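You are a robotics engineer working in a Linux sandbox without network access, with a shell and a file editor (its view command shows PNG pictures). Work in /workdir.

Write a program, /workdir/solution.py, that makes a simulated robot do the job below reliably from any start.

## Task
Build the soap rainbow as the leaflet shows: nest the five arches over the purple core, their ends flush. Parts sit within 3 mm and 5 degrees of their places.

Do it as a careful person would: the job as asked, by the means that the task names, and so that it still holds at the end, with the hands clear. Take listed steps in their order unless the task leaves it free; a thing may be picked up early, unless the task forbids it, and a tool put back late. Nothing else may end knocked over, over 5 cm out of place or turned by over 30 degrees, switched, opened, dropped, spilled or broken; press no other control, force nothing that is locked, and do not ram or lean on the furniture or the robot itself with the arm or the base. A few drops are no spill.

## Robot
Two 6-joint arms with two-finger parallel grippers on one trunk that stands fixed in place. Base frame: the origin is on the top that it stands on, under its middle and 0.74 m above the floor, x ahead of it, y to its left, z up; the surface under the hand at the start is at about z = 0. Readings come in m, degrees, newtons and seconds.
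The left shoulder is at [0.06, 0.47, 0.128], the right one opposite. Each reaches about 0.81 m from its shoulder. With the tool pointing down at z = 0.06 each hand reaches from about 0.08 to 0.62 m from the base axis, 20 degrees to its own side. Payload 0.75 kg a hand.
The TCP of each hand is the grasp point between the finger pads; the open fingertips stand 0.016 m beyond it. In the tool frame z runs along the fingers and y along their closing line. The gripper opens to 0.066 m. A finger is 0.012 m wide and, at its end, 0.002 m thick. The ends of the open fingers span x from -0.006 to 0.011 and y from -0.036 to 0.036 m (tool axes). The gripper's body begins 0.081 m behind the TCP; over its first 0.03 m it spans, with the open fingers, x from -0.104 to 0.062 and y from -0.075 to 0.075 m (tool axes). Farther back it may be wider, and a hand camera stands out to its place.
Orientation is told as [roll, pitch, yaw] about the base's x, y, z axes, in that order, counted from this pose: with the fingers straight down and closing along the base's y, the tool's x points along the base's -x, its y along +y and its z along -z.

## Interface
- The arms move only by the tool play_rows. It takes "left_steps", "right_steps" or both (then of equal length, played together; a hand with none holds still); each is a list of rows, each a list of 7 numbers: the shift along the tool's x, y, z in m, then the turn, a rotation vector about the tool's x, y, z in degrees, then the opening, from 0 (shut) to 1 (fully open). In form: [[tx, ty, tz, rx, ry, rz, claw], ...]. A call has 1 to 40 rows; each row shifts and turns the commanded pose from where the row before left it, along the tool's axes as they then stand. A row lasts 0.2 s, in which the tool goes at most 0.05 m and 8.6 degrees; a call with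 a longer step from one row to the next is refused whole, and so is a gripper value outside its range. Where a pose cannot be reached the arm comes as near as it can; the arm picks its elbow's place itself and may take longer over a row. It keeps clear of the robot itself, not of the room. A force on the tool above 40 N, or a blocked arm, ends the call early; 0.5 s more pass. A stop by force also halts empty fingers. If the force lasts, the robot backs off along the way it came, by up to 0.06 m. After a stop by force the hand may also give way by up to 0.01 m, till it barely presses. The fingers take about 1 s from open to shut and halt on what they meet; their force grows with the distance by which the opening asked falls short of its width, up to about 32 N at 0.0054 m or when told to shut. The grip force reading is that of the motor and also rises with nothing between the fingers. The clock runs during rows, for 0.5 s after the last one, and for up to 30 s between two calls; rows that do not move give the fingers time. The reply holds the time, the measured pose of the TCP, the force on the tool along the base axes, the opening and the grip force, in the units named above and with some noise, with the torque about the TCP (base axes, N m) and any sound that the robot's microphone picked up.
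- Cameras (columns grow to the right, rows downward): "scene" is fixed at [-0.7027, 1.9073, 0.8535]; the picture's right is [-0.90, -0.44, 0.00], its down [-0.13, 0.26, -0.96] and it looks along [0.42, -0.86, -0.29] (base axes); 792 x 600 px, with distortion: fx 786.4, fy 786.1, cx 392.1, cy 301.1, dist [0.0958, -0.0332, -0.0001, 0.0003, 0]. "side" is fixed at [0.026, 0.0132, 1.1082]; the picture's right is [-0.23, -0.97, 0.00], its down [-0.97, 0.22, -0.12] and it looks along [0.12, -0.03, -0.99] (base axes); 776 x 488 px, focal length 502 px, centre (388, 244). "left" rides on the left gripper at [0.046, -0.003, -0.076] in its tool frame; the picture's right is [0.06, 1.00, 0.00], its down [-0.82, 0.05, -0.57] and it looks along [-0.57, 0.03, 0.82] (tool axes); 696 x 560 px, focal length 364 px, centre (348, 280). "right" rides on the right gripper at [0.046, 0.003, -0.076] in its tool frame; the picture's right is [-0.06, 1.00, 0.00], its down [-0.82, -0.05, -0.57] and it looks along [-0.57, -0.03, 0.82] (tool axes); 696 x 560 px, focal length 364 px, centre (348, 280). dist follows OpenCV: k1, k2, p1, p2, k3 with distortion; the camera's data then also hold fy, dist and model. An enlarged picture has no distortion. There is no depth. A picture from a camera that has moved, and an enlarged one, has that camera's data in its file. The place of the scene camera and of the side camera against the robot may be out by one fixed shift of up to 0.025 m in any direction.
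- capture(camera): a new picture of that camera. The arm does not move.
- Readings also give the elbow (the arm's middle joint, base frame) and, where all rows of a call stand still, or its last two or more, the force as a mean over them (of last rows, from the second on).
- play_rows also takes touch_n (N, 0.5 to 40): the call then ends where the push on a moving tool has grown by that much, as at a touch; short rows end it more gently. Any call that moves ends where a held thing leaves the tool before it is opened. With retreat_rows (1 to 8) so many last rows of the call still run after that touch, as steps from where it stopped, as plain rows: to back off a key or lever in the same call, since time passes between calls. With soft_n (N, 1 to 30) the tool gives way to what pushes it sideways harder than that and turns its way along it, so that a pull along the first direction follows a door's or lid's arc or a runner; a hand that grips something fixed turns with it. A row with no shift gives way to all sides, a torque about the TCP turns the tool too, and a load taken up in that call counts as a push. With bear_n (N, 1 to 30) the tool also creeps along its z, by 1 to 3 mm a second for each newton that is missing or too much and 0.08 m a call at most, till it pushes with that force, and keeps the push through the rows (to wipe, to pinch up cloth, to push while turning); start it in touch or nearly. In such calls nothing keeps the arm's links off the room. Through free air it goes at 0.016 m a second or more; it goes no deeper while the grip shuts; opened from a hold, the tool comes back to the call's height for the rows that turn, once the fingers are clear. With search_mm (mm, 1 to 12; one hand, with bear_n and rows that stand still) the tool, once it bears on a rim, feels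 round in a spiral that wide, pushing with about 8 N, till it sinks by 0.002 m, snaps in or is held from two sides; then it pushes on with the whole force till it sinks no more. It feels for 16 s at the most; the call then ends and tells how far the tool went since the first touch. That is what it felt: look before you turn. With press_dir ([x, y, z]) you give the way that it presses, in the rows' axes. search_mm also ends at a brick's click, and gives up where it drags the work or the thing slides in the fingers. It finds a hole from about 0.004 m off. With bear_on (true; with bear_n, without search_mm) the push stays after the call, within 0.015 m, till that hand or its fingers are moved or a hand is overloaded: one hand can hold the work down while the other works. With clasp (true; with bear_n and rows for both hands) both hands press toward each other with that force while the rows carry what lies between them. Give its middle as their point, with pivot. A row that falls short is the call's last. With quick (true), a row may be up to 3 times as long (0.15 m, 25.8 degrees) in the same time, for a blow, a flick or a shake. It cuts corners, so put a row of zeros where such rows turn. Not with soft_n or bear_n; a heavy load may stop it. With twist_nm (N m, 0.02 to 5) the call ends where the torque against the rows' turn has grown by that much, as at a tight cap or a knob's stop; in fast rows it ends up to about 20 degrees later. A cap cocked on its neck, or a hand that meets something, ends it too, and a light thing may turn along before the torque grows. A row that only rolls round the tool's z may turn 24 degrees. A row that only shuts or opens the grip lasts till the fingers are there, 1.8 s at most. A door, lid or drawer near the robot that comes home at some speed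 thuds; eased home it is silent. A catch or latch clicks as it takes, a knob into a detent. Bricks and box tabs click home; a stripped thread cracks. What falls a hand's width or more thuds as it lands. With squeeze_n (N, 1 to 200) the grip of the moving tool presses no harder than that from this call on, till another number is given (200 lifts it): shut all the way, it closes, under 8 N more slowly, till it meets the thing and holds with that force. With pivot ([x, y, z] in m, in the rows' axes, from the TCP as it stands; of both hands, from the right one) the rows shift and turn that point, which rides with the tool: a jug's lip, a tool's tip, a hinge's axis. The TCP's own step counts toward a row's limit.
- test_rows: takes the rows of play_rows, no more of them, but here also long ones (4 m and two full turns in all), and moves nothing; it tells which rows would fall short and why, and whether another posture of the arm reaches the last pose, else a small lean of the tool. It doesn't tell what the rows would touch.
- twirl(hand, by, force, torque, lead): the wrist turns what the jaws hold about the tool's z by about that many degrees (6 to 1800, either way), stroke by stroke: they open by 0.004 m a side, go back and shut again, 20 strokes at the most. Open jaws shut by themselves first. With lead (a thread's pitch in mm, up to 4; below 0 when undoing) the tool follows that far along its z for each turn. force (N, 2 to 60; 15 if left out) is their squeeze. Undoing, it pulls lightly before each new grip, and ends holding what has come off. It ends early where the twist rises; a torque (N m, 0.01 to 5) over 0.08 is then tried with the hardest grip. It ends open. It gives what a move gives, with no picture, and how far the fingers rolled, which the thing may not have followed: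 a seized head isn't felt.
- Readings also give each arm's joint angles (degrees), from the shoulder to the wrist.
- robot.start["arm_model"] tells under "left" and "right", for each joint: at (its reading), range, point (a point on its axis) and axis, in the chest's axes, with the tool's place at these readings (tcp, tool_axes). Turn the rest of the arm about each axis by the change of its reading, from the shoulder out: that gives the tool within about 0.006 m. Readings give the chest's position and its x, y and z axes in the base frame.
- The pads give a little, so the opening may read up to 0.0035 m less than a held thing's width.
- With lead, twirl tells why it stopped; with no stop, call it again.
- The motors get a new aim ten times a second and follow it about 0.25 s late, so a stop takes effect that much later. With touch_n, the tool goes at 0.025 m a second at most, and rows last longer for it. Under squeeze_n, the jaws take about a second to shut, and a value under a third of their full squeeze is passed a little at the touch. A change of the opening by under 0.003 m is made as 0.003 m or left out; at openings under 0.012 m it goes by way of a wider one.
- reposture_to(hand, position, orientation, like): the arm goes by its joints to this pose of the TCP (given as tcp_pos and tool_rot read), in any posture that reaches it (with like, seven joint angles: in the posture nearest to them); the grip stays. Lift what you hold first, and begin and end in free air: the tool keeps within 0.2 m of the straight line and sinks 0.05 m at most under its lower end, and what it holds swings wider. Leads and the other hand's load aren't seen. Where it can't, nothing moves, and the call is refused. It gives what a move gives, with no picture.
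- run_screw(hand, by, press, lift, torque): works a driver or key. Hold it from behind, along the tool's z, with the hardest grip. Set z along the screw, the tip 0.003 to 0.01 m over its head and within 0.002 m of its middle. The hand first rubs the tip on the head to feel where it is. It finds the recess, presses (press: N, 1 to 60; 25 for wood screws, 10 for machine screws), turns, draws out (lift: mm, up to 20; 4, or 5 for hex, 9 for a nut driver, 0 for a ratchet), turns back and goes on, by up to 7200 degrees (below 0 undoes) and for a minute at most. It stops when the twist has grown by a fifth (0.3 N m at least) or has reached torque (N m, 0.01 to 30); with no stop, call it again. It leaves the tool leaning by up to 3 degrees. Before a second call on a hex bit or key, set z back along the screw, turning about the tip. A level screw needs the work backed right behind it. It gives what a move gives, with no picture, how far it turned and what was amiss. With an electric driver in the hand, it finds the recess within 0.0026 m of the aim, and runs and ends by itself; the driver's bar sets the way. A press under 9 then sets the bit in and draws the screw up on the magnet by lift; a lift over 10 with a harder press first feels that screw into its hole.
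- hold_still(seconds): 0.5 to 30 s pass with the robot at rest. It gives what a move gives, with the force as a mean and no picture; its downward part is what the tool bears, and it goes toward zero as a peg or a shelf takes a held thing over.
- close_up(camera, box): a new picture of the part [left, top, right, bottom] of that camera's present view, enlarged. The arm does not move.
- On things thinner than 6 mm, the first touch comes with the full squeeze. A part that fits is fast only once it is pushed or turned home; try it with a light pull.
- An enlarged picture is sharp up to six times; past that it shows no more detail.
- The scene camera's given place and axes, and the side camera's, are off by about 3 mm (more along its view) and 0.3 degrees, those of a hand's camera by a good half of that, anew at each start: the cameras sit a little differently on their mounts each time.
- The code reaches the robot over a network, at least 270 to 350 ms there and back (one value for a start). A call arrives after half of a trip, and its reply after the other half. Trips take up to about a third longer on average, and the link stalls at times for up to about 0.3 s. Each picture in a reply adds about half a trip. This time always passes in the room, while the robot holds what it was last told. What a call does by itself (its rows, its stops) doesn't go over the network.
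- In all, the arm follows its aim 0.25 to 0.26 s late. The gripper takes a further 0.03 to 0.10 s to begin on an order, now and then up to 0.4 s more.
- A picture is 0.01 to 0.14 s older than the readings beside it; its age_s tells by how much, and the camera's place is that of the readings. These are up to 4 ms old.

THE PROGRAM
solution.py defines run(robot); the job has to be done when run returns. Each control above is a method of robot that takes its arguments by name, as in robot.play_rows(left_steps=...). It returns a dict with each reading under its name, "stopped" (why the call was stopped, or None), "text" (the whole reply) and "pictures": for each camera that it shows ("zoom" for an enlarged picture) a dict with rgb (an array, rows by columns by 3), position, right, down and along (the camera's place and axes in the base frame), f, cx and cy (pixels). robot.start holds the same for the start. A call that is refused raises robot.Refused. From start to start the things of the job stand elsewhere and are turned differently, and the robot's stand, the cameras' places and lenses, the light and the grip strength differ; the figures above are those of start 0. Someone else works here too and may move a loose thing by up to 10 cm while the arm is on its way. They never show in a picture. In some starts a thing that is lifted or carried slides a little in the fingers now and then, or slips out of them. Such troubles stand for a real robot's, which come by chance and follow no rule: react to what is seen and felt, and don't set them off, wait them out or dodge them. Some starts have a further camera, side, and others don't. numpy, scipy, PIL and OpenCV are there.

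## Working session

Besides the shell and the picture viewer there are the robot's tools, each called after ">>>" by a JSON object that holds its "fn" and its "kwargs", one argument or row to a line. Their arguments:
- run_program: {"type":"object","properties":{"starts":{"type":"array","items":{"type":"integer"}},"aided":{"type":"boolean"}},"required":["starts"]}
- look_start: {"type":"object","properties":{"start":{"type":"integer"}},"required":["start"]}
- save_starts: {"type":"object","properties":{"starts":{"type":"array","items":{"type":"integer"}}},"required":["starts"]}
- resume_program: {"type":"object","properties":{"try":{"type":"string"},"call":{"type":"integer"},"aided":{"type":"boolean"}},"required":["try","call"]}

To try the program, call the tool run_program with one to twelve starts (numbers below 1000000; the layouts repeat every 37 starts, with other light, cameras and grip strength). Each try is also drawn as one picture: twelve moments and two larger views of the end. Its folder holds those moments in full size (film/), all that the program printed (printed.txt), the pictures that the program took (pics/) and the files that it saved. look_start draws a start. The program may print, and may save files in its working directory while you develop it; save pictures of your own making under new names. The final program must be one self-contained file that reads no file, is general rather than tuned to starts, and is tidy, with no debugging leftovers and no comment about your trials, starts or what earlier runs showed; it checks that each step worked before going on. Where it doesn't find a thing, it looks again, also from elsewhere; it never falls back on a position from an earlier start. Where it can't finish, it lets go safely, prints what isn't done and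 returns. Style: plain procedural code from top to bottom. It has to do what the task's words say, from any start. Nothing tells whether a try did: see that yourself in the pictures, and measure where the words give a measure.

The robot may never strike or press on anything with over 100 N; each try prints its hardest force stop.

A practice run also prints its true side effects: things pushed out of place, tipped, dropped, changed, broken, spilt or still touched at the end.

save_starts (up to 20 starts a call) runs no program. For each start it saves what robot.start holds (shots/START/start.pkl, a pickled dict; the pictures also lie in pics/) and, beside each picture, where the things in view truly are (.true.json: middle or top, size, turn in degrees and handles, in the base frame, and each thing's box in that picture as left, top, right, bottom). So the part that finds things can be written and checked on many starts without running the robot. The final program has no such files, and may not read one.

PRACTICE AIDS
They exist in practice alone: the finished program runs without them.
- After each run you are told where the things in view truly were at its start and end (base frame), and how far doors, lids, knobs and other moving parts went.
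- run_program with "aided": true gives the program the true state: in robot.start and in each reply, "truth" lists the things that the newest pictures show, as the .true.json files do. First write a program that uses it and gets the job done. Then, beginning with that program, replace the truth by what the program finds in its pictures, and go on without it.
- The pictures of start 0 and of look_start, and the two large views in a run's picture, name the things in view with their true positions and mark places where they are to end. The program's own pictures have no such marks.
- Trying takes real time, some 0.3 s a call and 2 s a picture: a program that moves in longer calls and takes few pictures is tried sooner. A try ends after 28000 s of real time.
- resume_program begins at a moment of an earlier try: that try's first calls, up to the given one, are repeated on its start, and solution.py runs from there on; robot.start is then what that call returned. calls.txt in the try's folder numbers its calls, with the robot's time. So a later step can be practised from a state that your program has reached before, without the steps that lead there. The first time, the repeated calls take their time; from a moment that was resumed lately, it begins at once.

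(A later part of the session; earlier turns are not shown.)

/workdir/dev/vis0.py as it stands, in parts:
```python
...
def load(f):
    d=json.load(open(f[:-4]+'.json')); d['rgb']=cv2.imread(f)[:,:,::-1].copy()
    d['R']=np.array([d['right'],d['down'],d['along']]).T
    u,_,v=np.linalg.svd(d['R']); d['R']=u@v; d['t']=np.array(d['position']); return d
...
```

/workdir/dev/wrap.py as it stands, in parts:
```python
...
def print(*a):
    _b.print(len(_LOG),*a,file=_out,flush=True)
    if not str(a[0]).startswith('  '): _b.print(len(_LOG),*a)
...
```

```bash
cd /workdir && cat dev/wrap.py && cat mk.sh && python3 - <<'E'
import pickle
L=pickle.load(open('runs/028_start101/log.pkl','rb'))
print(type(L), len(L))
x=L[-1]
print(type(x), x if not isinstance(x,dict) else x.keys())
E
```

```text
# ---- development wrapper
import pickle as _pk, builtins as _b, time as _t, traceback as _tb
_LOG=[]; _out=open('dev.txt','w'); _PIC=[0]
def print(*a):
    _b.print(len(_LOG),*a,file=_out,flush=True)
    if not str(a[0]).startswith('  '): _b.print(len(_LOG),*a)
class _Proxy:
    def __init__(s,r): s._r=r; s.start=r.start; s.Refused=r.Refused
    def __getattr__(s,k):
        f=getattr(s._r,k)
        def g(**kw):
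            r=f(**kw); d={a:b for a,b in r.items() if a!='pictures'}; d['call']=k; d['kw']=kw
            d['cams']={c:{a:b for a,b in p.items() if a!='rgb'} for c,p in r.get('pictures',{}).items()}
            _LOG.append(d); return r
        return g
def _hook(name,after):
    f=globals()[name]
    def g(*a,**k):
        r=f(*a,**k); after(r,*a,**k); return r
    globals()[name]=g
def _truth(name):
    for d in _LOG[::-1]:
        if d['call']=='capture':
            for t in d.get('truth',[]):
                if name+' soap' in t['name']: return t['centre'],t['yaw'],t['tilt']
            return None
def _r(x,k=1,n=1): return np.round(np.array(x)*k,n).tolist()
def _onlook(v,arm): _LOG[-1]['arm']={k:(x.copy() if hasattr(x,'copy') else x) for k,x in arm.items() if k in('skew','gain','mount','mount_error','sag')}; _LOG[-1]['opening']=v['opening']
_hook('look',_onlook)
_hook('find_mould',lambda m,arm:print('  mould',m and _r(m[1],1e3),m and _r(degrees_of(m[0])),'skew',_r(degrees_of(arm['skew'])),'mount',_r(arm['mount_error'],1e3)))
def _ang(R):
    up=R[2]; return 'yaw%.0f up%s'%(np.degrees(np.arctan2(R[1,0],R[0,0])),_r(up,1,2))
_hook('survey',lambda r,arm,w,x:print('  survey',{k:_r(p[1][:2],1e3,0) for k,p in w['arches'].items()},'leaflet',_r(w['leaflet'][0,160:400:40],1e3,0)))
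_hook('choose_grip',lambda c,arm,w,n:print('  grip',n,arm['hand'][0],c and (c['use'],round(float(c['cost'])),'lean',_r(lean_of(arm['hand'],c['poses'][0])[0],1,0),'d',_r(-c['pose'][0][:,2],1,2),'close',_r(c['pose'][0][:,1],1,1),round(c['claw'],2))))
_hook('choose_spot',lambda c,arm,w,n,g:print('  spot',n,c and (round(float(c['cost'])),_r(c['spot'][1],1e3,0),_ang(c['spot'][0]),_r(lean_of(arm['hand'],c['poses'][0])[0],1,0))))
def _mid(n,p): return _r(placed(p,np.array([0,0,(RADIUS[n]-LEG)/2])),1e3,0)
_hook("find_again",lambda p,v,n,g,*a:print('  again',n,p and (_mid(n,p),_ang(p[0])),_truth(n)))
_hook('any_pose',lambda p,v,n,g:print('  any',n,p and (_mid(n,p),_ang(p[0])),_truth(n)))
_hook('see_held',lambda p,v,n,h,**k:print('  held',n,p and (_r(gap(p,h)[0],1e3),_r(gap(p,h)[1])),v['opening'],_truth(n)))
_run=run
def run(robot):
    t=_t.process_time()
    try: _run(_Proxy(robot))
    except Exception: print(_tb.format_exc())
    finally: _pk.dump(({a:b for a,b in robot.start.items() if a!='pictures'},_LOG),open('log.pkl','wb')); print('  cpu',_t.process_time()-t)
cd /workdir; cat src/p0_head.py src/p1_move.py src/p2_see.py src/p3_plan.py src/p4_job.py > v/all.py; grep -v '# DEV$' v/all.py > final.py; cat v/all.py dev/wrap.py > solution.py
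<class 'tuple'> 2
<class 'list'> [{'stopped': None, 'text': "clock: 2.3\nleft_tcp_pos: [0.2726, 0.4004, 0.2497]\nleft_tool_rot: [0.3, -0.3, -0.2]\nleft_wrist_force: [6.2, -1.6, 2.9]\nleft_torque: [0.04, -0.1, -0.13]\nleft_opening: 0.0661\nleft_finger_force: 0.1\nleft_joint angles: [18.4, -25.6, 0.0, 110.8, -0.4, 94.7, 18.1]\nleft_elbow: [-0.012, 0.4939, 0.4239]\nright_tcp_pos: [0.2683, -0.3217, 0.3351]\nright_tool_rot: [-0.5, 0.7, 0.1]\nright_wrist_force: [0.0, 0.8, 0.2]\nright_torque: [-0.13, 0.03, -0.07]\nright_opening: 0.0661\nright_finger_force: 0.0\nright_joint angles: [35.4, -15.5, 0.0, 85.7, 0.0, 110.8, 35.3]\nright_elbow: [0.0408, -0.483, 0.433]\nleft joints allow a turn about the tool's z of: [190.0, -150.0]\nchest position: [-0.0, 0.0001, 0.1279]\nchest axes: [[1.0, 0.0, 0.0], [0.0, 1.0, 0.0], [0.0, 0.0, 1.0]]", 'clock': 2.3, 'left_tcp_pos': [0.2726, 0.4004, 0.2497], 'left_tool_rot': [0.3, -0.3, -0.2], 'left_wrist_force': [6.2, -1.6, 2.9], 'left_torque': [0.04, -0.1, -0.13], 'left_opening': 0.0661, 'left_finger_force': 0.1, 'left_joint angles': [18.4, -25.6, 0.0, 110.8, -0.4, 94.7, 18.1], 'left_elbow': [-0.012, 0.4939, 0.4239], 'right_tcp_pos': [0.2683, -0.3217, 0.3351], 'right_tool_rot': [-0.5, 0.7, 0.1], 'right_wrist_force': [0.0, 0.8, 0.2], 'right_torque': [-0.13, 0.03, -0.07], 'right_opening': 0.0661, 'right_finger_force': 0.0, 'right_joint angles': [35.4, -15.5, 0.0, 85.7, 0.0, 110.8, 35.3], 'right_elbow': [0.0408, -0.483, 0.433], "left joints allow a turn about the tool's z of": [190.0, -150.0], 'chest position': [-0.0, 0.0001, 0.1279], 'chest axes': [[1.0, 0.0, 0.0], [0.0, 1.0, 0.0], [0.0, 0.0, 1.0]], 'truth': [{'name': 'blue soap arch', 'centre': [0.077, -0.155, 0.013], 'size': [0.036, 0.045, 0.026], 'yaw': -13.0, 'tilt': 0, 'foot_top_z': [0.0, 0.026]},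 {'name': 'green soap arch', 'centre': [0.123, 0.035, 0.017], 'size': [0.05, 0.045, 0.033], 'yaw': -158.0, 'tilt': 0, 'foot_top_z': [0.0, 0.033]}, {'name': 'yellow soap arch', 'centre': [0.381, -0.172, 0.02], 'size': [0.064, 0.045, 0.04], 'yaw': 12.0, 'tilt': 0, 'foot_top_z': [0.0, 0.04]}, {'name': 'orange soap arch', 'centre': [0.283, -0.246, 0.024], 'size': [0.078, 0.045, 0.047], 'yaw': -144.0, 'tilt': 0, 'foot_top_z': [0.0, 0.047]}, {'name': 'red soap arch', 'centre': [0.341, 0.047, 0.027], 'size': [0.092, 0.045, 0.054], 'yaw': 150.0, 'tilt': 0, 'foot_top_z': [0.0, 0.054]}, {'name': 'orange letter block', 'centre': [0.315, 0.39, 0.021], 'size': [0.014, 0.028, 0.029], 'yaw': -90.0, 'tilt': 0, 'foot_top_z': [0.006, 0.035]}, {'name': 'purple letter block', 'centre': [0.315, 0.42, 0.021], 'size': [0.017, 0.028, 0.029], 'yaw': -90.0, 'tilt': 0, 'foot_top_z': [0.006, 0.035]}, {'name': 'blue letter block', 'centre': [0.315, 0.36, 0.021], 'size': [0.014, 0.028, 0.029], 'yaw': -90.0, 'tilt': 0, 'foot_top_z': [0.006, 0.035]}, {'name': 'green letter block', 'centre': [0.315, 0.45, 0.021], 'size': [0.014, 0.028, 0.029], 'yaw': -90.0, 'tilt': 0, 'foot_top_z': [0.006, 0.035]}, {'name': 'yellow letter block', 'centre': [0.315, 0.33, 0.021], 'size': [0.01, 0.028, 0.029], 'yaw': -90.0, 'tilt': 0, 'foot_top_z': [0.006, 0.035]}, {'name': 'soap stamp body', 'centre': [0.217, 0.36, 0.02], 'size': [0.21, 0.044, 0.04], 'yaw': -90.0, 'tilt': 0, 'foot_top_z': [0.0, 0.04]}, {'name': 'letter rack', 'centre': [0.315, 0.36, 0.006], 'size': [0.216, 0.044, 0.012], 'yaw': -90.0, 'tilt': 0, 'foot_top_z': [0.0, 0.012]}, {'name': 'red letter block', 'centre': [0.315, 0.3, 0.021], 'size': [0.013, 0.028, 0.029], 'yaw': -90.0, 'tilt': 0, 'foot_top_z': [0.006, 0.035]}, {'name': 'teal letter block', 'centre':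 [0.315, 0.27, 0.021], 'size': [0.013, 0.028, 0.029], 'yaw': -90.0, 'tilt': 0, 'foot_top_z': [0.006, 0.035]}, {'name': 'stamp leaflet', 'centre': [0.529, 0.36, 0.133], 'size': [0.42, 0.193, 0.265], 'yaw': -90.0, 'tilt': 0, 'foot_top_z': [0.0, 0.265]}, {'name': 'clamp frame', 'centre': [0.29, 0.188, 0.004], 'size': [0.204, 0.04, 0.008], 'yaw': 0.0, 'tilt': 0, 'foot_top_z': [0.0, 0.008]}], 'call': 'play_rows', 'kw': {'left_steps': [[0.017924541849269893, -0.009905481232180657, -0.006488671150365777, 0.014303737500377719, -0.15714113836797466, -0.014422842429816948, 1.0], [0.01790917492372951, -0.00990259679412675, -0.006535337981245198, 0.014343293585412958, -0.15713753264952637, -0.014422842429788101, 1.0], [0.017893679765398907, -0.009899732412527451, -0.006581955245867799, 0.014382848771858222, -0.15713391708691923, -0.014422842429785405, 1.0], [0.017878056522762975, -0.009896888171455231, -0.0066285225907061485, 0.014422403047005726, -0.15713029156830302, -0.01442284242981208, 1.0], [0.017862305345324736, -0.009894064154749138, -0.006675039662577847, 0.0144619564081492, -0.15712665609172705, -0.01442284242980586, 1.0], [0.01784642638359163, -0.009891260446015127, -0.006721506108681274, 0.01450150885353816, -0.1571230106656227, -0.014422842429780973, 1.0], [0.01783041978907207, -0.009888477128625006, -0.0067679215766013046, 0.014541060373328885, -0.15711935521088008, -0.014422842429811195, 1.0], [0.0, 0.0, 0.0, 0.0, 0.0, 0.0, 1.0]]}, 'cams': {}}, {'stopped': None, 'text': "clock: 6.4\nleft_tcp_pos: [0.2722, 0.4004, 0.2493]\nleft_tool_rot: [0.3, -0.2, -0.2]\nleft_wrist_force: [5.8, 0.0, 3.2]\nleft_torque: [-0.01, -0.07, -0.09]\nleft_opening: 0.0661\nleft_finger_force: 0.1\nleft_joint angles: [18.4, -25.6, 0.0, 110.9, -0.4, 94.7, 18.1]\nleft_elbow: [-0.012, 0.4939, 0.4239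]\nright_tcp_pos: [0.272, -0.2714, 0.2739]\nright_tool_rot: [-0.5, -0.2, 89.5]\nright_wrist_force: [2.7, 0.8, 3.5]\nright_torque: [-0.07, 0.06, -0.11]\nright_opening: 0.0661\nright_finger_force: 0.1\nright_joint angles: [43.3, -12.8, 0.0, 95.2, -0.3, 97.2, -46.3]\nright_elbow: [0.0541, -0.4759, 0.434]\nright joints allow a turn about the tool's z of: [220.0, -120.0]\nchest position: [-0.0, 0.0001, 0.1279]\nchest axes: [[1.0, 0.0, 0.0], [0.0, 1.0, 0.0], [0.0, 0.0, 1.0]]", 'clock': 6.4, 'left_tcp_pos': [0.2722, 0.4004, 0.2493], 'left_tool_rot': [0.3, -0.2, -0.2], 'left_wrist_force': [5.8, 0.0, 3.2], 'left_torque': [-0.01, -0.07, -0.09], 'left_opening': 0.0661, 'left_finger_force': 0.1, 'left_joint angles': [18.4, -25.6, 0.0, 110.9, -0.4, 94.7, 18.1], 'left_elbow': [-0.012, 0.4939, 0.4239], 'right_tcp_pos': [0.272, -0.2714, 0.2739], 'right_tool_rot': [-0.5, -0.2, 89.5], 'right_wrist_force': [2.7, 0.8, 3.5], 'right_torque': [-0.07, 0.06, -0.11], 'right_opening': 0.0661, 'right_finger_force': 0.1, 'right_joint angles': [43.3, -12.8, 0.0, 95.2, -0.3, 97.2, -46.3], 'right_elbow': [0.0541, -0.4759, 0.434], "right joints allow a turn about the tool's z of": [220.0, -120.0], 'chest position': [-0.0, 0.0001, 0.1279], 'chest axes': [[1.0, 0.0, 0.0], [0.0, 1.0, 0.0], [0.0, 0.0, 1.0]], 'truth': [{'name': 'blue soap arch', 'centre': [0.077, -0.155, 0.013], 'size': [0.036, 0.045, 0.026], 'yaw': -13.0, 'tilt': 0, 'foot_top_z': [0.0, 0.026]}, {'name': 'green soap arch', 'centre': [0.123, 0.035, 0.017], 'size': [0.05, 0.045, 0.033], 'yaw': -158.0, 'tilt': 0, 'foot_top_z': [0.0, 0.033]}, {'name': 'yellow soap arch', 'centre': [0.381, -0.172, 0.02], 'size': [0.064, 0.045, 0.04], 'yaw': 12.0, 'tilt': 0, 'foot_top_z': [0.0, 0.04]}, {'name': 'orange soap arch', 'centre': [0.283, -0.246, 0.024],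 'size': [0.078, 0.045, 0.047], 'yaw': -144.0, 'tilt': 0, 'foot_top_z': [0.0, 0.047]}, {'name': 'red soap arch', 'centre': [0.341, 0.047, 0.027], 'size': [0.092, 0.045, 0.054], 'yaw': 150.0, 'tilt': 0, 'foot_top_z': [0.0, 0.054]}, {'name': 'orange letter block', 'centre': [0.315, 0.39, 0.021], 'size': [0.014, 0.028, 0.029], 'yaw': -90.0, 'tilt': 0, 'foot_top_z': [0.006, 0.035]}, {'name': 'purple letter block', 'centre': [0.315, 0.42, 0.021], 'size': [0.017, 0.028, 0.029], 'yaw': -90.0, 'tilt': 0, 'foot_top_z': [0.006, 0.035]}, {'name': 'blue letter block', 'centre': [0.315, 0.36, 0.021], 'size': [0.014, 0.028, 0.029], 'yaw': -90.0, 'tilt': 0, 'foot_top_z': [0.006, 0.035]}, {'name': 'green letter block', 'centre': [0.315, 0.45, 0.021], 'size': [0.014, 0.028, 0.029], 'yaw': -90.0, 'tilt': 0, 'foot_top_z': [0.006, 0.035]}, {'name': 'yellow letter block', 'centre': [0.315, 0.33, 0.021], 'size': [0.01, 0.028, 0.029], 'yaw': -90.0, 'tilt': 0, 'foot_top_z': [0.006, 0.035]}, {'name': 'soap stamp body', 'centre': [0.217, 0.36, 0.02], 'size': [0.21, 0.044, 0.04], 'yaw': -90.0, 'tilt': 0, 'foot_top_z': [0.0, 0.04]}, {'name': 'letter rack', 'centre': [0.315, 0.36, 0.006], 'size': [0.216, 0.044, 0.012], 'yaw': -90.0, 'tilt': 0, 'foot_top_z': [0.0, 0.012]}, {'name': 'red letter block', 'centre': [0.315, 0.3, 0.021], 'size': [0.013, 0.028, 0.029], 'yaw': -90.0, 'tilt': 0, 'foot_top_z': [0.006, 0.035]}, {'name': 'teal letter block', 'centre': [0.315, 0.27, 0.021], 'size': [0.013, 0.028, 0.029], 'yaw': -90.0, 'tilt': 0, 'foot_top_z': [0.006, 0.035]}, {'name': 'stamp leaflet', 'centre': [0.529, 0.36, 0.133], 'size': [0.42, 0.193, 0.265], 'yaw': -90.0, 'tilt': 0, 'foot_top_z': [0.0, 0.265]}, {'name': 'rainbow mould', 'centre': [0.24, -0.1, 0.02], 'size': [0.14, 0.092, 0.039], 'yaw': -90.0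, 'tilt': 0, 'foot_top_z': [0.0, 0.039]}], 'call': 'play_rows', 'kw': {'right_steps': [[-0.0001932882369787281, 0.0035050076639267513, 0.004301256255758945, -0.03717158179899025, -0.05537750696091118, -5.993053397189396, 1.0], [-0.000553885519752495, 0.0034631014503768154, 0.004303880065690768, -0.031186573633679687, -0.05895585111212848, -5.993053397189384, 1.0], [-0.0009078891350469132, 0.0033842364452732476, 0.004306498048924634, -0.024860668836885435, -0.06188975602242951, -5.993053397189392, 1.0], [-0.0012515257420961379, 0.003269326693528196, 0.004309110201920929, -0.018263015050040105, -0.0641471514308539, -5.993053397189378, 1.0], [-0.0015811402843868005, 0.0031196699323542965, 0.004311716521143039, -0.011465730436497816, -0.0657033620215921, -5.993053397189383, 1.0], [-0.0018932348411138389, 0.0029369329372531117, 0.004314317003062562, -0.004543115298960658, -0.06654137704467955, -5.993053397189391, 1.0], [-0.0021845057173938767, 0.0027231329515179925, 0.004316911644158927, 0.0024291600872657785, -0.06665203625356253, -5.993053397189375, 1.0], [-0.0024518783802915914, 0.002480615406224851, 0.004319500440919333, 0.00937488261585848, -0.06603413004962393, -5.993053397189406, 1.0], [-0.0026925398716180562, 0.0022120281769154038, 0.004322083389839193, 0.016218129426779283, -0.0646944126894566, -5.99305339718936, 1.0], [-0.0029039683562648855, 0.00192029265967264, 0.004324660487421472, 0.022884097810800676, -0.06264752846609956, -5.993053397189387, 1.0], [-0.0030839594962144418, 0.0016085719826914313, 0.0043272317301772945, 0.02929992286621878, -0.059915851622085306, -5.993053397189377, 1.0], [-0.0032306493750003384, 0.0012802366993777126, 0.004329797114625722, 0.03539547397928056, -0.05652924179062623, -5.993053397189373, 1.0], [-0.003342533734877723, 0.0009388283351854376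, 0.004332356637293533, 0.04110412140963856, -0.0525247175945918, -5.993053397189425, 1.0], [-0.0034184833289206407, 0.0005880211825296522, 0.004334910294715721, 0.04636346462296927, -0.047946052015457354, -5.9930533971893745, 1.0], [-0.0034577552322311855, 0.00023158275597789935, 0.004337458083435108, 0.051116014316507766, -0.04284329385054032, -5.993053397189384, 1.0], [0.0, 0.0, 0.0, 0.0, 0.0, 0.0, 1.0]]}, 'cams': {}}, {'stopped': None, 'text': 'taken', 'taken': '', 'truth': [{'name': 'blue soap arch', 'centre': [0.077, -0.155, 0.013], 'size': [0.036, 0.045, 0.026], 'yaw': -13.0, 'tilt': 0, 'foot_top_z': [0.0, 0.026]}, {'name': 'green soap arch', 'centre': [0.123, 0.035, 0.017], 'size': [0.05, 0.045, 0.033], 'yaw': -158.0, 'tilt': 0, 'foot_top_z': [0.0, 0.033]}, {'name': 'yellow soap arch', 'centre': [0.381, -0.172, 0.02], 'size': [0.064, 0.045, 0.04], 'yaw': 12.0, 'tilt': 0, 'foot_top_z': [0.0, 0.04]}, {'name': 'orange soap arch', 'centre': [0.283, -0.246, 0.024], 'size': [0.078, 0.045, 0.047], 'yaw': -144.0, 'tilt': 0, 'foot_top_z': [0.0, 0.047]}, {'name': 'red soap arch', 'centre': [0.341, 0.047, 0.027], 'size': [0.092, 0.045, 0.054], 'yaw': 150.0, 'tilt': 0, 'foot_top_z': [0.0, 0.054]}, {'name': 'orange letter block', 'centre': [0.315, 0.39, 0.021], 'size': [0.014, 0.028, 0.029], 'yaw': -90.0, 'tilt': 0, 'foot_top_z': [0.006, 0.035]}, {'name': 'purple letter block', 'centre': [0.315, 0.42, 0.021], 'size': [0.017, 0.028, 0.029], 'yaw': -90.0, 'tilt': 0, 'foot_top_z': [0.006, 0.035]}, {'name': 'blue letter block', 'centre': [0.315, 0.36, 0.021], 'size': [0.014, 0.028, 0.029], 'yaw': -90.0, 'tilt': 0, 'foot_top_z': [0.006, 0.035]}, {'name': 'green letter block', 'centre': [0.315, 0.45, 0.021], 'size': [0.014, 0.028, 0.029], 'yaw': -90.0, 'tilt': 0, 'foot_top_z': [0.006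, 0.035]}, {'name': 'yellow letter block', 'centre': [0.315, 0.33, 0.021], 'size': [0.01, 0.028, 0.029], 'yaw': -90.0, 'tilt': 0, 'foot_top_z': [0.006, 0.035]}, {'name': 'soap stamp body', 'centre': [0.217, 0.36, 0.02], 'size': [0.21, 0.044, 0.04], 'yaw': -90.0, 'tilt': 0, 'foot_top_z': [0.0, 0.04]}, {'name': 'letter rack', 'centre': [0.315, 0.36, 0.006], 'size': [0.216, 0.044, 0.012], 'yaw': -90.0, 'tilt': 0, 'foot_top_z': [0.0, 0.012]}, {'name': 'red letter block', 'centre': [0.315, 0.3, 0.021], 'size': [0.013, 0.028, 0.029], 'yaw': -90.0, 'tilt': 0, 'foot_top_z': [0.006, 0.035]}, {'name': 'teal letter block', 'centre': [0.315, 0.27, 0.021], 'size': [0.013, 0.028, 0.029], 'yaw': -90.0, 'tilt': 0, 'foot_top_z': [0.006, 0.035]}, {'name': 'stamp leaflet', 'centre': [0.529, 0.36, 0.133], 'size': [0.42, 0.193, 0.265], 'yaw': -90.0, 'tilt': 0, 'foot_top_z': [0.0, 0.265]}, {'name': 'rainbow mould', 'centre': [0.24, -0.1, 0.02], 'size': [0.14, 0.092, 0.039], 'yaw': -90.0, 'tilt': 0, 'foot_top_z': [0.0, 0.039]}], 'call': 'capture', 'kw': {'camera': 'right'}, 'cams': {'right': {'position': array([ 0.2672, -0.3186,  0.3494]), 'right': array([-0.9977,  0.0667, -0.0085]), 'down': array([0.0496, 0.815 , 0.5773]), 'along': array([ 0.0455,  0.5756, -0.8164]), 'f': 363.5, 'cx': 348.0, 'cy': 280.0, 'age_s': 0.043}}, 'arm': {'sag': array([0., 0., 0., 0., 0., 0.]), 'skew': array([[1., 0., 0.],
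< truncated lines 50-527 >
....0], [0.0, 1.0, 0.0], [0.0, 0.0, 1.0]], 'truth': [{'name': 'blue soap arch', 'centre': [0.238, -0.1, 0.033], 'size': [0.036, 0.045, 0.026], 'yaw': -90.0, 'tilt': 0, 'foot_top_z': [0.02, 0.046]}, {'name': 'green soap arch', 'centre': [0.238, -0.101, 0.037], 'size': [0.05, 0.045, 0.033], 'yaw': -90.0, 'tilt': 0, 'foot_top_z': [0.02, 0.053]}, {'name': 'yellow soap arch', 'centre': [0.239, -0.101, 0.04], 'size': [0.064, 0.045, 0.04], 'yaw': 90.0, 'tilt': 0, 'foot_top_z': [0.02, 0.06]}, {'name': 'orange soap arch', 'centre': [0.239, -0.101, 0.044], 'size': [0.078, 0.045, 0.047], 'yaw': -90.0, 'tilt': 0, 'foot_top_z': [0.02, 0.067]}, {'name': 'red soap arch', 'centre': [0.238, -0.102, 0.047], 'size': [0.092, 0.045, 0.054], 'yaw': 90.0, 'tilt': 0, 'foot_top_z': [0.02, 0.074]}, {'name': 'rainbow mould', 'centre': [0.239, -0.101, 0.02], 'size': [0.14, 0.092, 0.039], 'yaw': -90.0, 'tilt': 0, 'foot_top_z': [0.0, 0.039]}, {'name': 'orange letter block', 'centre': [0.315, 0.39, 0.021], 'size': [0.014, 0.028, 0.029], 'yaw': -90.0, 'tilt': 0, 'foot_top_z': [0.006, 0.035]}, {'name': 'purple letter block', 'centre': [0.315, 0.42, 0.021], 'size': [0.017, 0.028, 0.029], 'yaw': -90.0, 'tilt': 0, 'foot_top_z': [0.006, 0.035]}, {'name': 'blue letter block', 'centre': [0.315, 0.36, 0.021], 'size': [0.014, 0.028, 0.029], 'yaw': -90.0, 'tilt': 0, 'foot_top_z': [0.006, 0.035]}, {'name': 'green letter block', 'centre': [0.315, 0.45, 0.021], 'size': [0.014, 0.028, 0.029], 'yaw': -90.0, 'tilt': 0, 'foot_top_z': [0.006, 0.035]}, {'name': 'yellow letter block', 'centre': [0.315, 0.33, 0.021], 'size': [0.01, 0.028, 0.029], 'yaw': -90.0, 'tilt': 0, 'foot_top_z': [0.006, 0.035]}, {'name': 'soap stamp body', 'centre': [0.217, 0.36, 0.02], 'size': [0.21, 0.044, 0.04], 'yaw': -90.0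, 'tilt': 0, 'foot_top_z': [0.0, 0.04]}, {'name': 'letter rack', 'centre': [0.315, 0.36, 0.006], 'size': [0.216, 0.044, 0.012], 'yaw': -90.0, 'tilt': 0, 'foot_top_z': [0.0, 0.012]}, {'name': 'red letter block', 'centre': [0.315, 0.3, 0.021], 'size': [0.013, 0.028, 0.029], 'yaw': -90.0, 'tilt': 0, 'foot_top_z': [0.006, 0.035]}, {'name': 'teal letter block', 'centre': [0.315, 0.27, 0.021], 'size': [0.013, 0.028, 0.029], 'yaw': -90.0, 'tilt': 0, 'foot_top_z': [0.006, 0.035]}, {'name': 'stamp leaflet', 'centre': [0.529, 0.36, 0.133], 'size': [0.42, 0.193, 0.265], 'yaw': -90.0, 'tilt': 0, 'foot_top_z': [0.0, 0.265]}], 'call': 'play_rows', 'kw': {'right_steps': [[0.00014928498977098692, -0.00013902784601879659, -0.009297840407822985, -0.010351252246459495, 0.04032232762542148, -0.01109890465089029, 1.0], [0.00015585515074229006, -0.0001373185188920656, -0.009297757998347936, -0.01035909908601341, 0.040320312509621016, -0.011098904711816729, 1.0], [0.00016242459362290906, -0.00013560666109305175, -0.00929767068057051, -0.010366945502490198, 0.04031829579400595, -0.01109890477615685, 1.0], [0.00016899331421517394, -0.0001338922737409709, -0.00929757845453695, -0.01037479152616117, 0.04031627755105877, -0.011098904843890738, 1.0], [0.00017556130833400185, -0.00013217535795342905, -0.009297481320295967, -0.01038263715662162, 0.04031425778055103, -0.011098904915032423, 1.0], [0.0, 0.0, 0.0, 0.0, 0.0, 0.0, 1.0]]}, 'cams': {}}, {'stopped': None, 'text': 'taken', 'taken': '', 'truth': [{'name': 'blue soap arch', 'centre': [0.238, -0.1, 0.033], 'size': [0.036, 0.045, 0.026], 'yaw': -90.0, 'tilt': 0, 'foot_top_z': [0.02, 0.046]}, {'name': 'green soap arch', 'centre': [0.238, -0.101, 0.037], 'size': [0.05, 0.045, 0.033], 'yaw': -90.0, 'tilt': 0, 'foot_top_z': [0.02, 0.053]}, {'name': 'yellow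 soap arch', 'centre': [0.239, -0.101, 0.04], 'size': [0.064, 0.045, 0.04], 'yaw': 90.0, 'tilt': 0, 'foot_top_z': [0.02, 0.06]}, {'name': 'orange soap arch', 'centre': [0.239, -0.101, 0.044], 'size': [0.078, 0.045, 0.047], 'yaw': -90.0, 'tilt': 0, 'foot_top_z': [0.02, 0.067]}, {'name': 'red soap arch', 'centre': [0.238, -0.102, 0.047], 'size': [0.092, 0.045, 0.054], 'yaw': 90.0, 'tilt': 0, 'foot_top_z': [0.02, 0.074]}, {'name': 'rainbow mould', 'centre': [0.239, -0.101, 0.02], 'size': [0.14, 0.092, 0.039], 'yaw': -90.0, 'tilt': 0, 'foot_top_z': [0.0, 0.039]}, {'name': 'orange letter block', 'centre': [0.315, 0.39, 0.021], 'size': [0.014, 0.028, 0.029], 'yaw': -90.0, 'tilt': 0, 'foot_top_z': [0.006, 0.035]}, {'name': 'purple letter block', 'centre': [0.315, 0.42, 0.021], 'size': [0.017, 0.028, 0.029], 'yaw': -90.0, 'tilt': 0, 'foot_top_z': [0.006, 0.035]}, {'name': 'blue letter block', 'centre': [0.315, 0.36, 0.021], 'size': [0.014, 0.028, 0.029], 'yaw': -90.0, 'tilt': 0, 'foot_top_z': [0.006, 0.035]}, {'name': 'green letter block', 'centre': [0.315, 0.45, 0.021], 'size': [0.014, 0.028, 0.029], 'yaw': -90.0, 'tilt': 0, 'foot_top_z': [0.006, 0.035]}, {'name': 'yellow letter block', 'centre': [0.315, 0.33, 0.021], 'size': [0.01, 0.028, 0.029], 'yaw': -90.0, 'tilt': 0, 'foot_top_z': [0.006, 0.035]}, {'name': 'soap stamp body', 'centre': [0.217, 0.36, 0.02], 'size': [0.21, 0.044, 0.04], 'yaw': -90.0, 'tilt': 0, 'foot_top_z': [0.0, 0.04]}, {'name': 'letter rack', 'centre': [0.315, 0.36, 0.006], 'size': [0.216, 0.044, 0.012], 'yaw': -90.0, 'tilt': 0, 'foot_top_z': [0.0, 0.012]}, {'name': 'red letter block', 'centre': [0.315, 0.3, 0.021], 'size': [0.013, 0.028, 0.029], 'yaw': -90.0, 'tilt': 0, 'foot_top_z': [0.006, 0.035]}, {'name': 'teal letter block', 'centre': [0.315, 0.27, 0.021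], 'size': [0.013, 0.028, 0.029], 'yaw': -90.0, 'tilt': 0, 'foot_top_z': [0.006, 0.035]}, {'name': 'stamp leaflet', 'centre': [0.529, 0.36, 0.133], 'size': [0.42, 0.193, 0.265], 'yaw': -90.0, 'tilt': 0, 'foot_top_z': [0.0, 0.265]}], 'call': 'capture', 'kw': {'camera': 'right'}, 'cams': {'right': {'position': array([ 0.2346, -0.1388,  0.1996]), 'right': array([-0.9998,  0.0126,  0.0164]), 'down': array([0.0195, 0.8358, 0.5487]), 'along': array([-0.0068,  0.5489, -0.8358]), 'f': 363.5, 'cx': 348.0, 'cy': 280.0, 'age_s': 0.029}}, 'arm': {'sag': array([-1.27548331e-03, -4.02816225e-04, -3.99615707e-05,  1.54051752e-01,
        1.75757129e-01,  5.03660865e-02]), 'skew': array([[ 9.99432108e-01,  3.36846935e-02,  8.96010872e-04],
       [-3.36956277e-02,  9.99252503e-01,  1.89483349e-02],
       [-2.57072253e-04, -1.89677660e-02,  9.99820063e-01]]), 'gain': array([0.92712222, 0.89692237, 0.9128489 ]), 'mount_error': array([-0.00186721,  0.00100455, -0.00088349]), 'mount': (array([[-5.85114395e-02, -8.16917359e-01, -5.73779086e-01],
       [ 9.98286712e-01, -4.77508582e-02, -3.38156062e-02],
       [ 2.26111931e-04, -5.74774637e-01,  8.18311717e-01]]), array([ 0.04716005,  0.00208498, -0.07597495]))}, 'opening': 0.0661}, {'stopped': None, 'text': "clock: 895.4\nleft_tcp_pos: [0.2706, 0.3957, 0.2594]\nleft_tool_rot: [-2.1, 1.8, 0.2]\nleft_wrist_force: [0.3, 0.2, -0.5]\nleft_torque: [0.0, -0.02, 0.0]\nleft_opening: 0.0661\nleft_finger_force: 0.0\nleft_joint angles: [17.1, -24.7, 0.0, 108.3, 2.6, 97.5, 17.7]\nleft_elbow: [-0.008, 0.491, 0.426]\nright_tcp_pos: [0.2699, -0.401, 0.2431]\nright_tool_rot: [1.8, 0.9, 2.5]\nright_wrist_force: [0.3, 0.0, -5.2]\nright_torque: [-0.06, -0.16, 0.06]\nright_opening: 0.0661\nright_finger_force: 0.1\nright_joint angles: [16.4, -25.8, 0.0, 112.2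, 1.9, 94.1, 14.0]\nright_elbow: [-0.0141, -0.4921, 0.4241]\nright joints allow a turn about the tool's z of: [160.0, -190.0]\nchest position: [-0.0, 0.0001, 0.1279]\nchest axes: [[1.0, 0.0, 0.0], [0.0, 1.0, 0.0], [0.0, 0.0, 1.0]]", 'clock': 895.4, 'left_tcp_pos': [0.2706, 0.3957, 0.2594], 'left_tool_rot': [-2.1, 1.8, 0.2], 'left_wrist_force': [0.3, 0.2, -0.5], 'left_torque': [0.0, -0.02, 0.0], 'left_opening': 0.0661, 'left_finger_force': 0.0, 'left_joint angles': [17.1, -24.7, 0.0, 108.3, 2.6, 97.5, 17.7], 'left_elbow': [-0.008, 0.491, 0.426], 'right_tcp_pos': [0.2699, -0.401, 0.2431], 'right_tool_rot': [1.8, 0.9, 2.5], 'right_wrist_force': [0.3, 0.0, -5.2], 'right_torque': [-0.06, -0.16, 0.06], 'right_opening': 0.0661, 'right_finger_force': 0.1, 'right_joint angles': [16.4, -25.8, 0.0, 112.2, 1.9, 94.1, 14.0], 'right_elbow': [-0.0141, -0.4921, 0.4241], "right joints allow a turn about the tool's z of": [160.0, -190.0], 'chest position': [-0.0, 0.0001, 0.1279], 'chest axes': [[1.0, 0.0, 0.0], [0.0, 1.0, 0.0], [0.0, 0.0, 1.0]], 'truth': [{'name': 'blue soap arch', 'centre': [0.238, -0.1, 0.033], 'size': [0.036, 0.045, 0.026], 'yaw': -90.0, 'tilt': 0, 'foot_top_z': [0.02, 0.046]}, {'name': 'green soap arch', 'centre': [0.238, -0.101, 0.037], 'size': [0.05, 0.045, 0.033], 'yaw': -90.0, 'tilt': 0, 'foot_top_z': [0.02, 0.053]}, {'name': 'yellow soap arch', 'centre': [0.239, -0.101, 0.04], 'size': [0.064, 0.045, 0.04], 'yaw': 90.0, 'tilt': 0, 'foot_top_z': [0.02, 0.06]}, {'name': 'orange soap arch', 'centre': [0.239, -0.101, 0.044], 'size': [0.078, 0.045, 0.047], 'yaw': -90.0, 'tilt': 0, 'foot_top_z': [0.02, 0.067]}, {'name': 'red soap arch', 'centre': [0.238, -0.102, 0.047], 'size': [0.092, 0.045, 0.054], 'yaw': 90.0, 'tilt': 0, 'foot_top_z': [0.02, 0.074]}, {'name': 'orange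 letter block', 'centre': [0.315, 0.39, 0.021], 'size': [0.014, 0.028, 0.029], 'yaw': -90.0, 'tilt': 0, 'foot_top_z': [0.006, 0.035]}, {'name': 'purple letter block', 'centre': [0.315, 0.42, 0.021], 'size': [0.017, 0.028, 0.029], 'yaw': -90.0, 'tilt': 0, 'foot_top_z': [0.006, 0.035]}, {'name': 'blue letter block', 'centre': [0.315, 0.36, 0.021], 'size': [0.014, 0.028, 0.029], 'yaw': -90.0, 'tilt': 0, 'foot_top_z': [0.006, 0.035]}, {'name': 'green letter block', 'centre': [0.315, 0.45, 0.021], 'size': [0.014, 0.028, 0.029], 'yaw': -90.0, 'tilt': 0, 'foot_top_z': [0.006, 0.035]}, {'name': 'yellow letter block', 'centre': [0.315, 0.33, 0.021], 'size': [0.01, 0.028, 0.029], 'yaw': -90.0, 'tilt': 0, 'foot_top_z': [0.006, 0.035]}, {'name': 'soap stamp body', 'centre': [0.217, 0.36, 0.02], 'size': [0.21, 0.044, 0.04], 'yaw': -90.0, 'tilt': 0, 'foot_top_z': [0.0, 0.04]}, {'name': 'letter rack', 'centre': [0.315, 0.36, 0.006], 'size': [0.216, 0.044, 0.012], 'yaw': -90.0, 'tilt': 0, 'foot_top_z': [0.0, 0.012]}, {'name': 'red letter block', 'centre': [0.315, 0.3, 0.021], 'size': [0.013, 0.028, 0.029], 'yaw': -90.0, 'tilt': 0, 'foot_top_z': [0.006, 0.035]}, {'name': 'teal letter block', 'centre': [0.315, 0.27, 0.021], 'size': [0.013, 0.028, 0.029], 'yaw': -90.0, 'tilt': 0, 'foot_top_z': [0.006, 0.035]}, {'name': 'stamp leaflet', 'centre': [0.529, 0.36, 0.133], 'size': [0.42, 0.193, 0.265], 'yaw': -90.0, 'tilt': 0, 'foot_top_z': [0.0, 0.265]}, {'name': 'clamp frame', 'centre': [0.29, 0.188, 0.004], 'size': [0.204, 0.04, 0.008], 'yaw': 0.0, 'tilt': 0, 'foot_top_z': [0.0, 0.008]}], 'call': 'play_rows', 'kw': {'right_steps': [[0.0026212552713581194, 0.0013009422152464867, -0.011078508360032907, -0.4999846420680775, 1.0999092503635552, 0.014398600815581832, 1.0], [0.01940321573113589, -0.0012659622322267194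, -0.006233435888823691, 0.05748581226265113, -0.18346253805340235, 5.665305991662171, 1.0], [0.019163135967507863, -0.003180494666000677, -0.006292999096841501, 0.03909335478345928, -0.18824141692837423, 5.665305988454172, 1.0], [0.018734611918963515, -0.0050599733839210015, -0.0063524916105683615, 0.02031896533201461, -0.19118122575749175, 5.665305985564562, 1.0], [0.018122223283285305, -0.006885895880865189, -0.006411912760724003, 0.0013460648182482006, -0.19225324325657342, 5.665305982993394, 1.0], [0.017332361895531126, -0.008640322035716075, -0.00647126187879607, -0.01763998640631636, -0.19144699609040927, 5.665305980740672, 1.0], [0.0163731653490425, -0.010306051138324168, -0.006530538297082583, -0.03645369951107723, -0.1887703610844713, 5.665305978806384, 1.0], [0.015254433368474506, -0.011866791294470158, -0.0065897413486993295, -0.0549112693637527, -0.18424948826991663, 5.665305977190569, 1.0], [0.01398752779246032, -0.013307319532974426, -0.006648870367586324, -0.07283237026055504, -0.17792854541325148, 5.665305975893173, 1.0], [0.01258525718589322, -0.0146136310340928, -0.006707924688517414, -0.09004191765944115, -0.169869286494639, 5.66530597491427, 1.0], [0.011061747253776892, -0.015773076009036602, -0.006766903647105721, -0.10637177871036682, -0.16015044839925335, 5.665305974253854, 1.0], [0.009432298368643836, -0.016774482885692388, -0.006825806579810939, -0.12166241485246751, -0.14886698164779727, 5.665305973911956, 1.0], [0.007713231650316288, -0.017608266594149213, -0.006884632823936837, -0.13576444059765835, -0.13612912281316597, 5.665305973888475, 1.0], [0.005921725148984022, -0.018266520896026595, -0.0069433817176800805, -0.14854008272572355, -0.12206131758744403, 5.665305974183401, 1.0], [0.004075641779147932, -0.018743093862433946, -0.00700205260009934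, -0.15986452647733523, -0.10680100469548445, 5.665305974796817, 1.0], [0.0021933507319767676, -0.019033645774795993, -0.00706064481110813, -0.16962713497973972, -0.09049727349001915, 5.665305975728732, 1.0], [0.0002935441560917018, -0.019135688899390102, -0.007119157691517025, -0.17773253006264406, -0.07330940723164822, 5.6653059769791545, 1.0], [0.0, 0.0, 0.0, 0.0, 0.0, 0.0, 1.0]]}, 'cams': {}}]
```

```bash
cd /workdir && python3 - <<'E'
s=open('src/p2_see.py').read()
open('src/p2_see.py','w').write(s.rstrip('\n')+'\n')
for f in ('p0_head','p1_move','p2_see','p3_plan','p4_job'):
    t=open('src/'+f+'.py').read(); print(f, repr(t[:30]), repr(t[-30:]))
E
sh mk.sh; python3 - <<'E'
import re
s=open('/workdir/final.py').read()
print([s[:m.start()].count('\n') for m in re.finditer(r'\n\n\n\n',s)], [s[:m.start()].count('\n') for m in re.finditer(r'[^\n]\n\n# -----',s)])
E
```

```text
p0_head '"""Build the soap rainbow: nes' 'st if lowest < 0.011 else 0])\n'
p1_move '\n# ---------------------------' 'm"]] * 7, squeeze_n=SQUEEZE)\n\n'
p2_see '\n# ---------------------------' ' - gap(pose, view["tool"])[0]\n'
p3_plan '\n\n# --------------------------' '- points[:, 2]).max() + 0.014\n'
p4_job '\n\n# --------------------------' 'bow is built.")\n    park(arm)\n'
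[] [165]
```

```bash
cd /workdir && printf '\n' >> src/p0_head.py && sh mk.sh && cp final.py solution.py && python3 -c "
import ast;s=open('solution.py').read();ast.parse(s);print(len(s.splitlines()), max(map(len,s.splitlines())))" && grep -n -i 'truth\|open(\|DEV\|trial\|start [0-9]' solution.py; md5sum solution.py
```

```text
1216 119
223dd56df9b4ddd504304054e6276c74  solution.py
```

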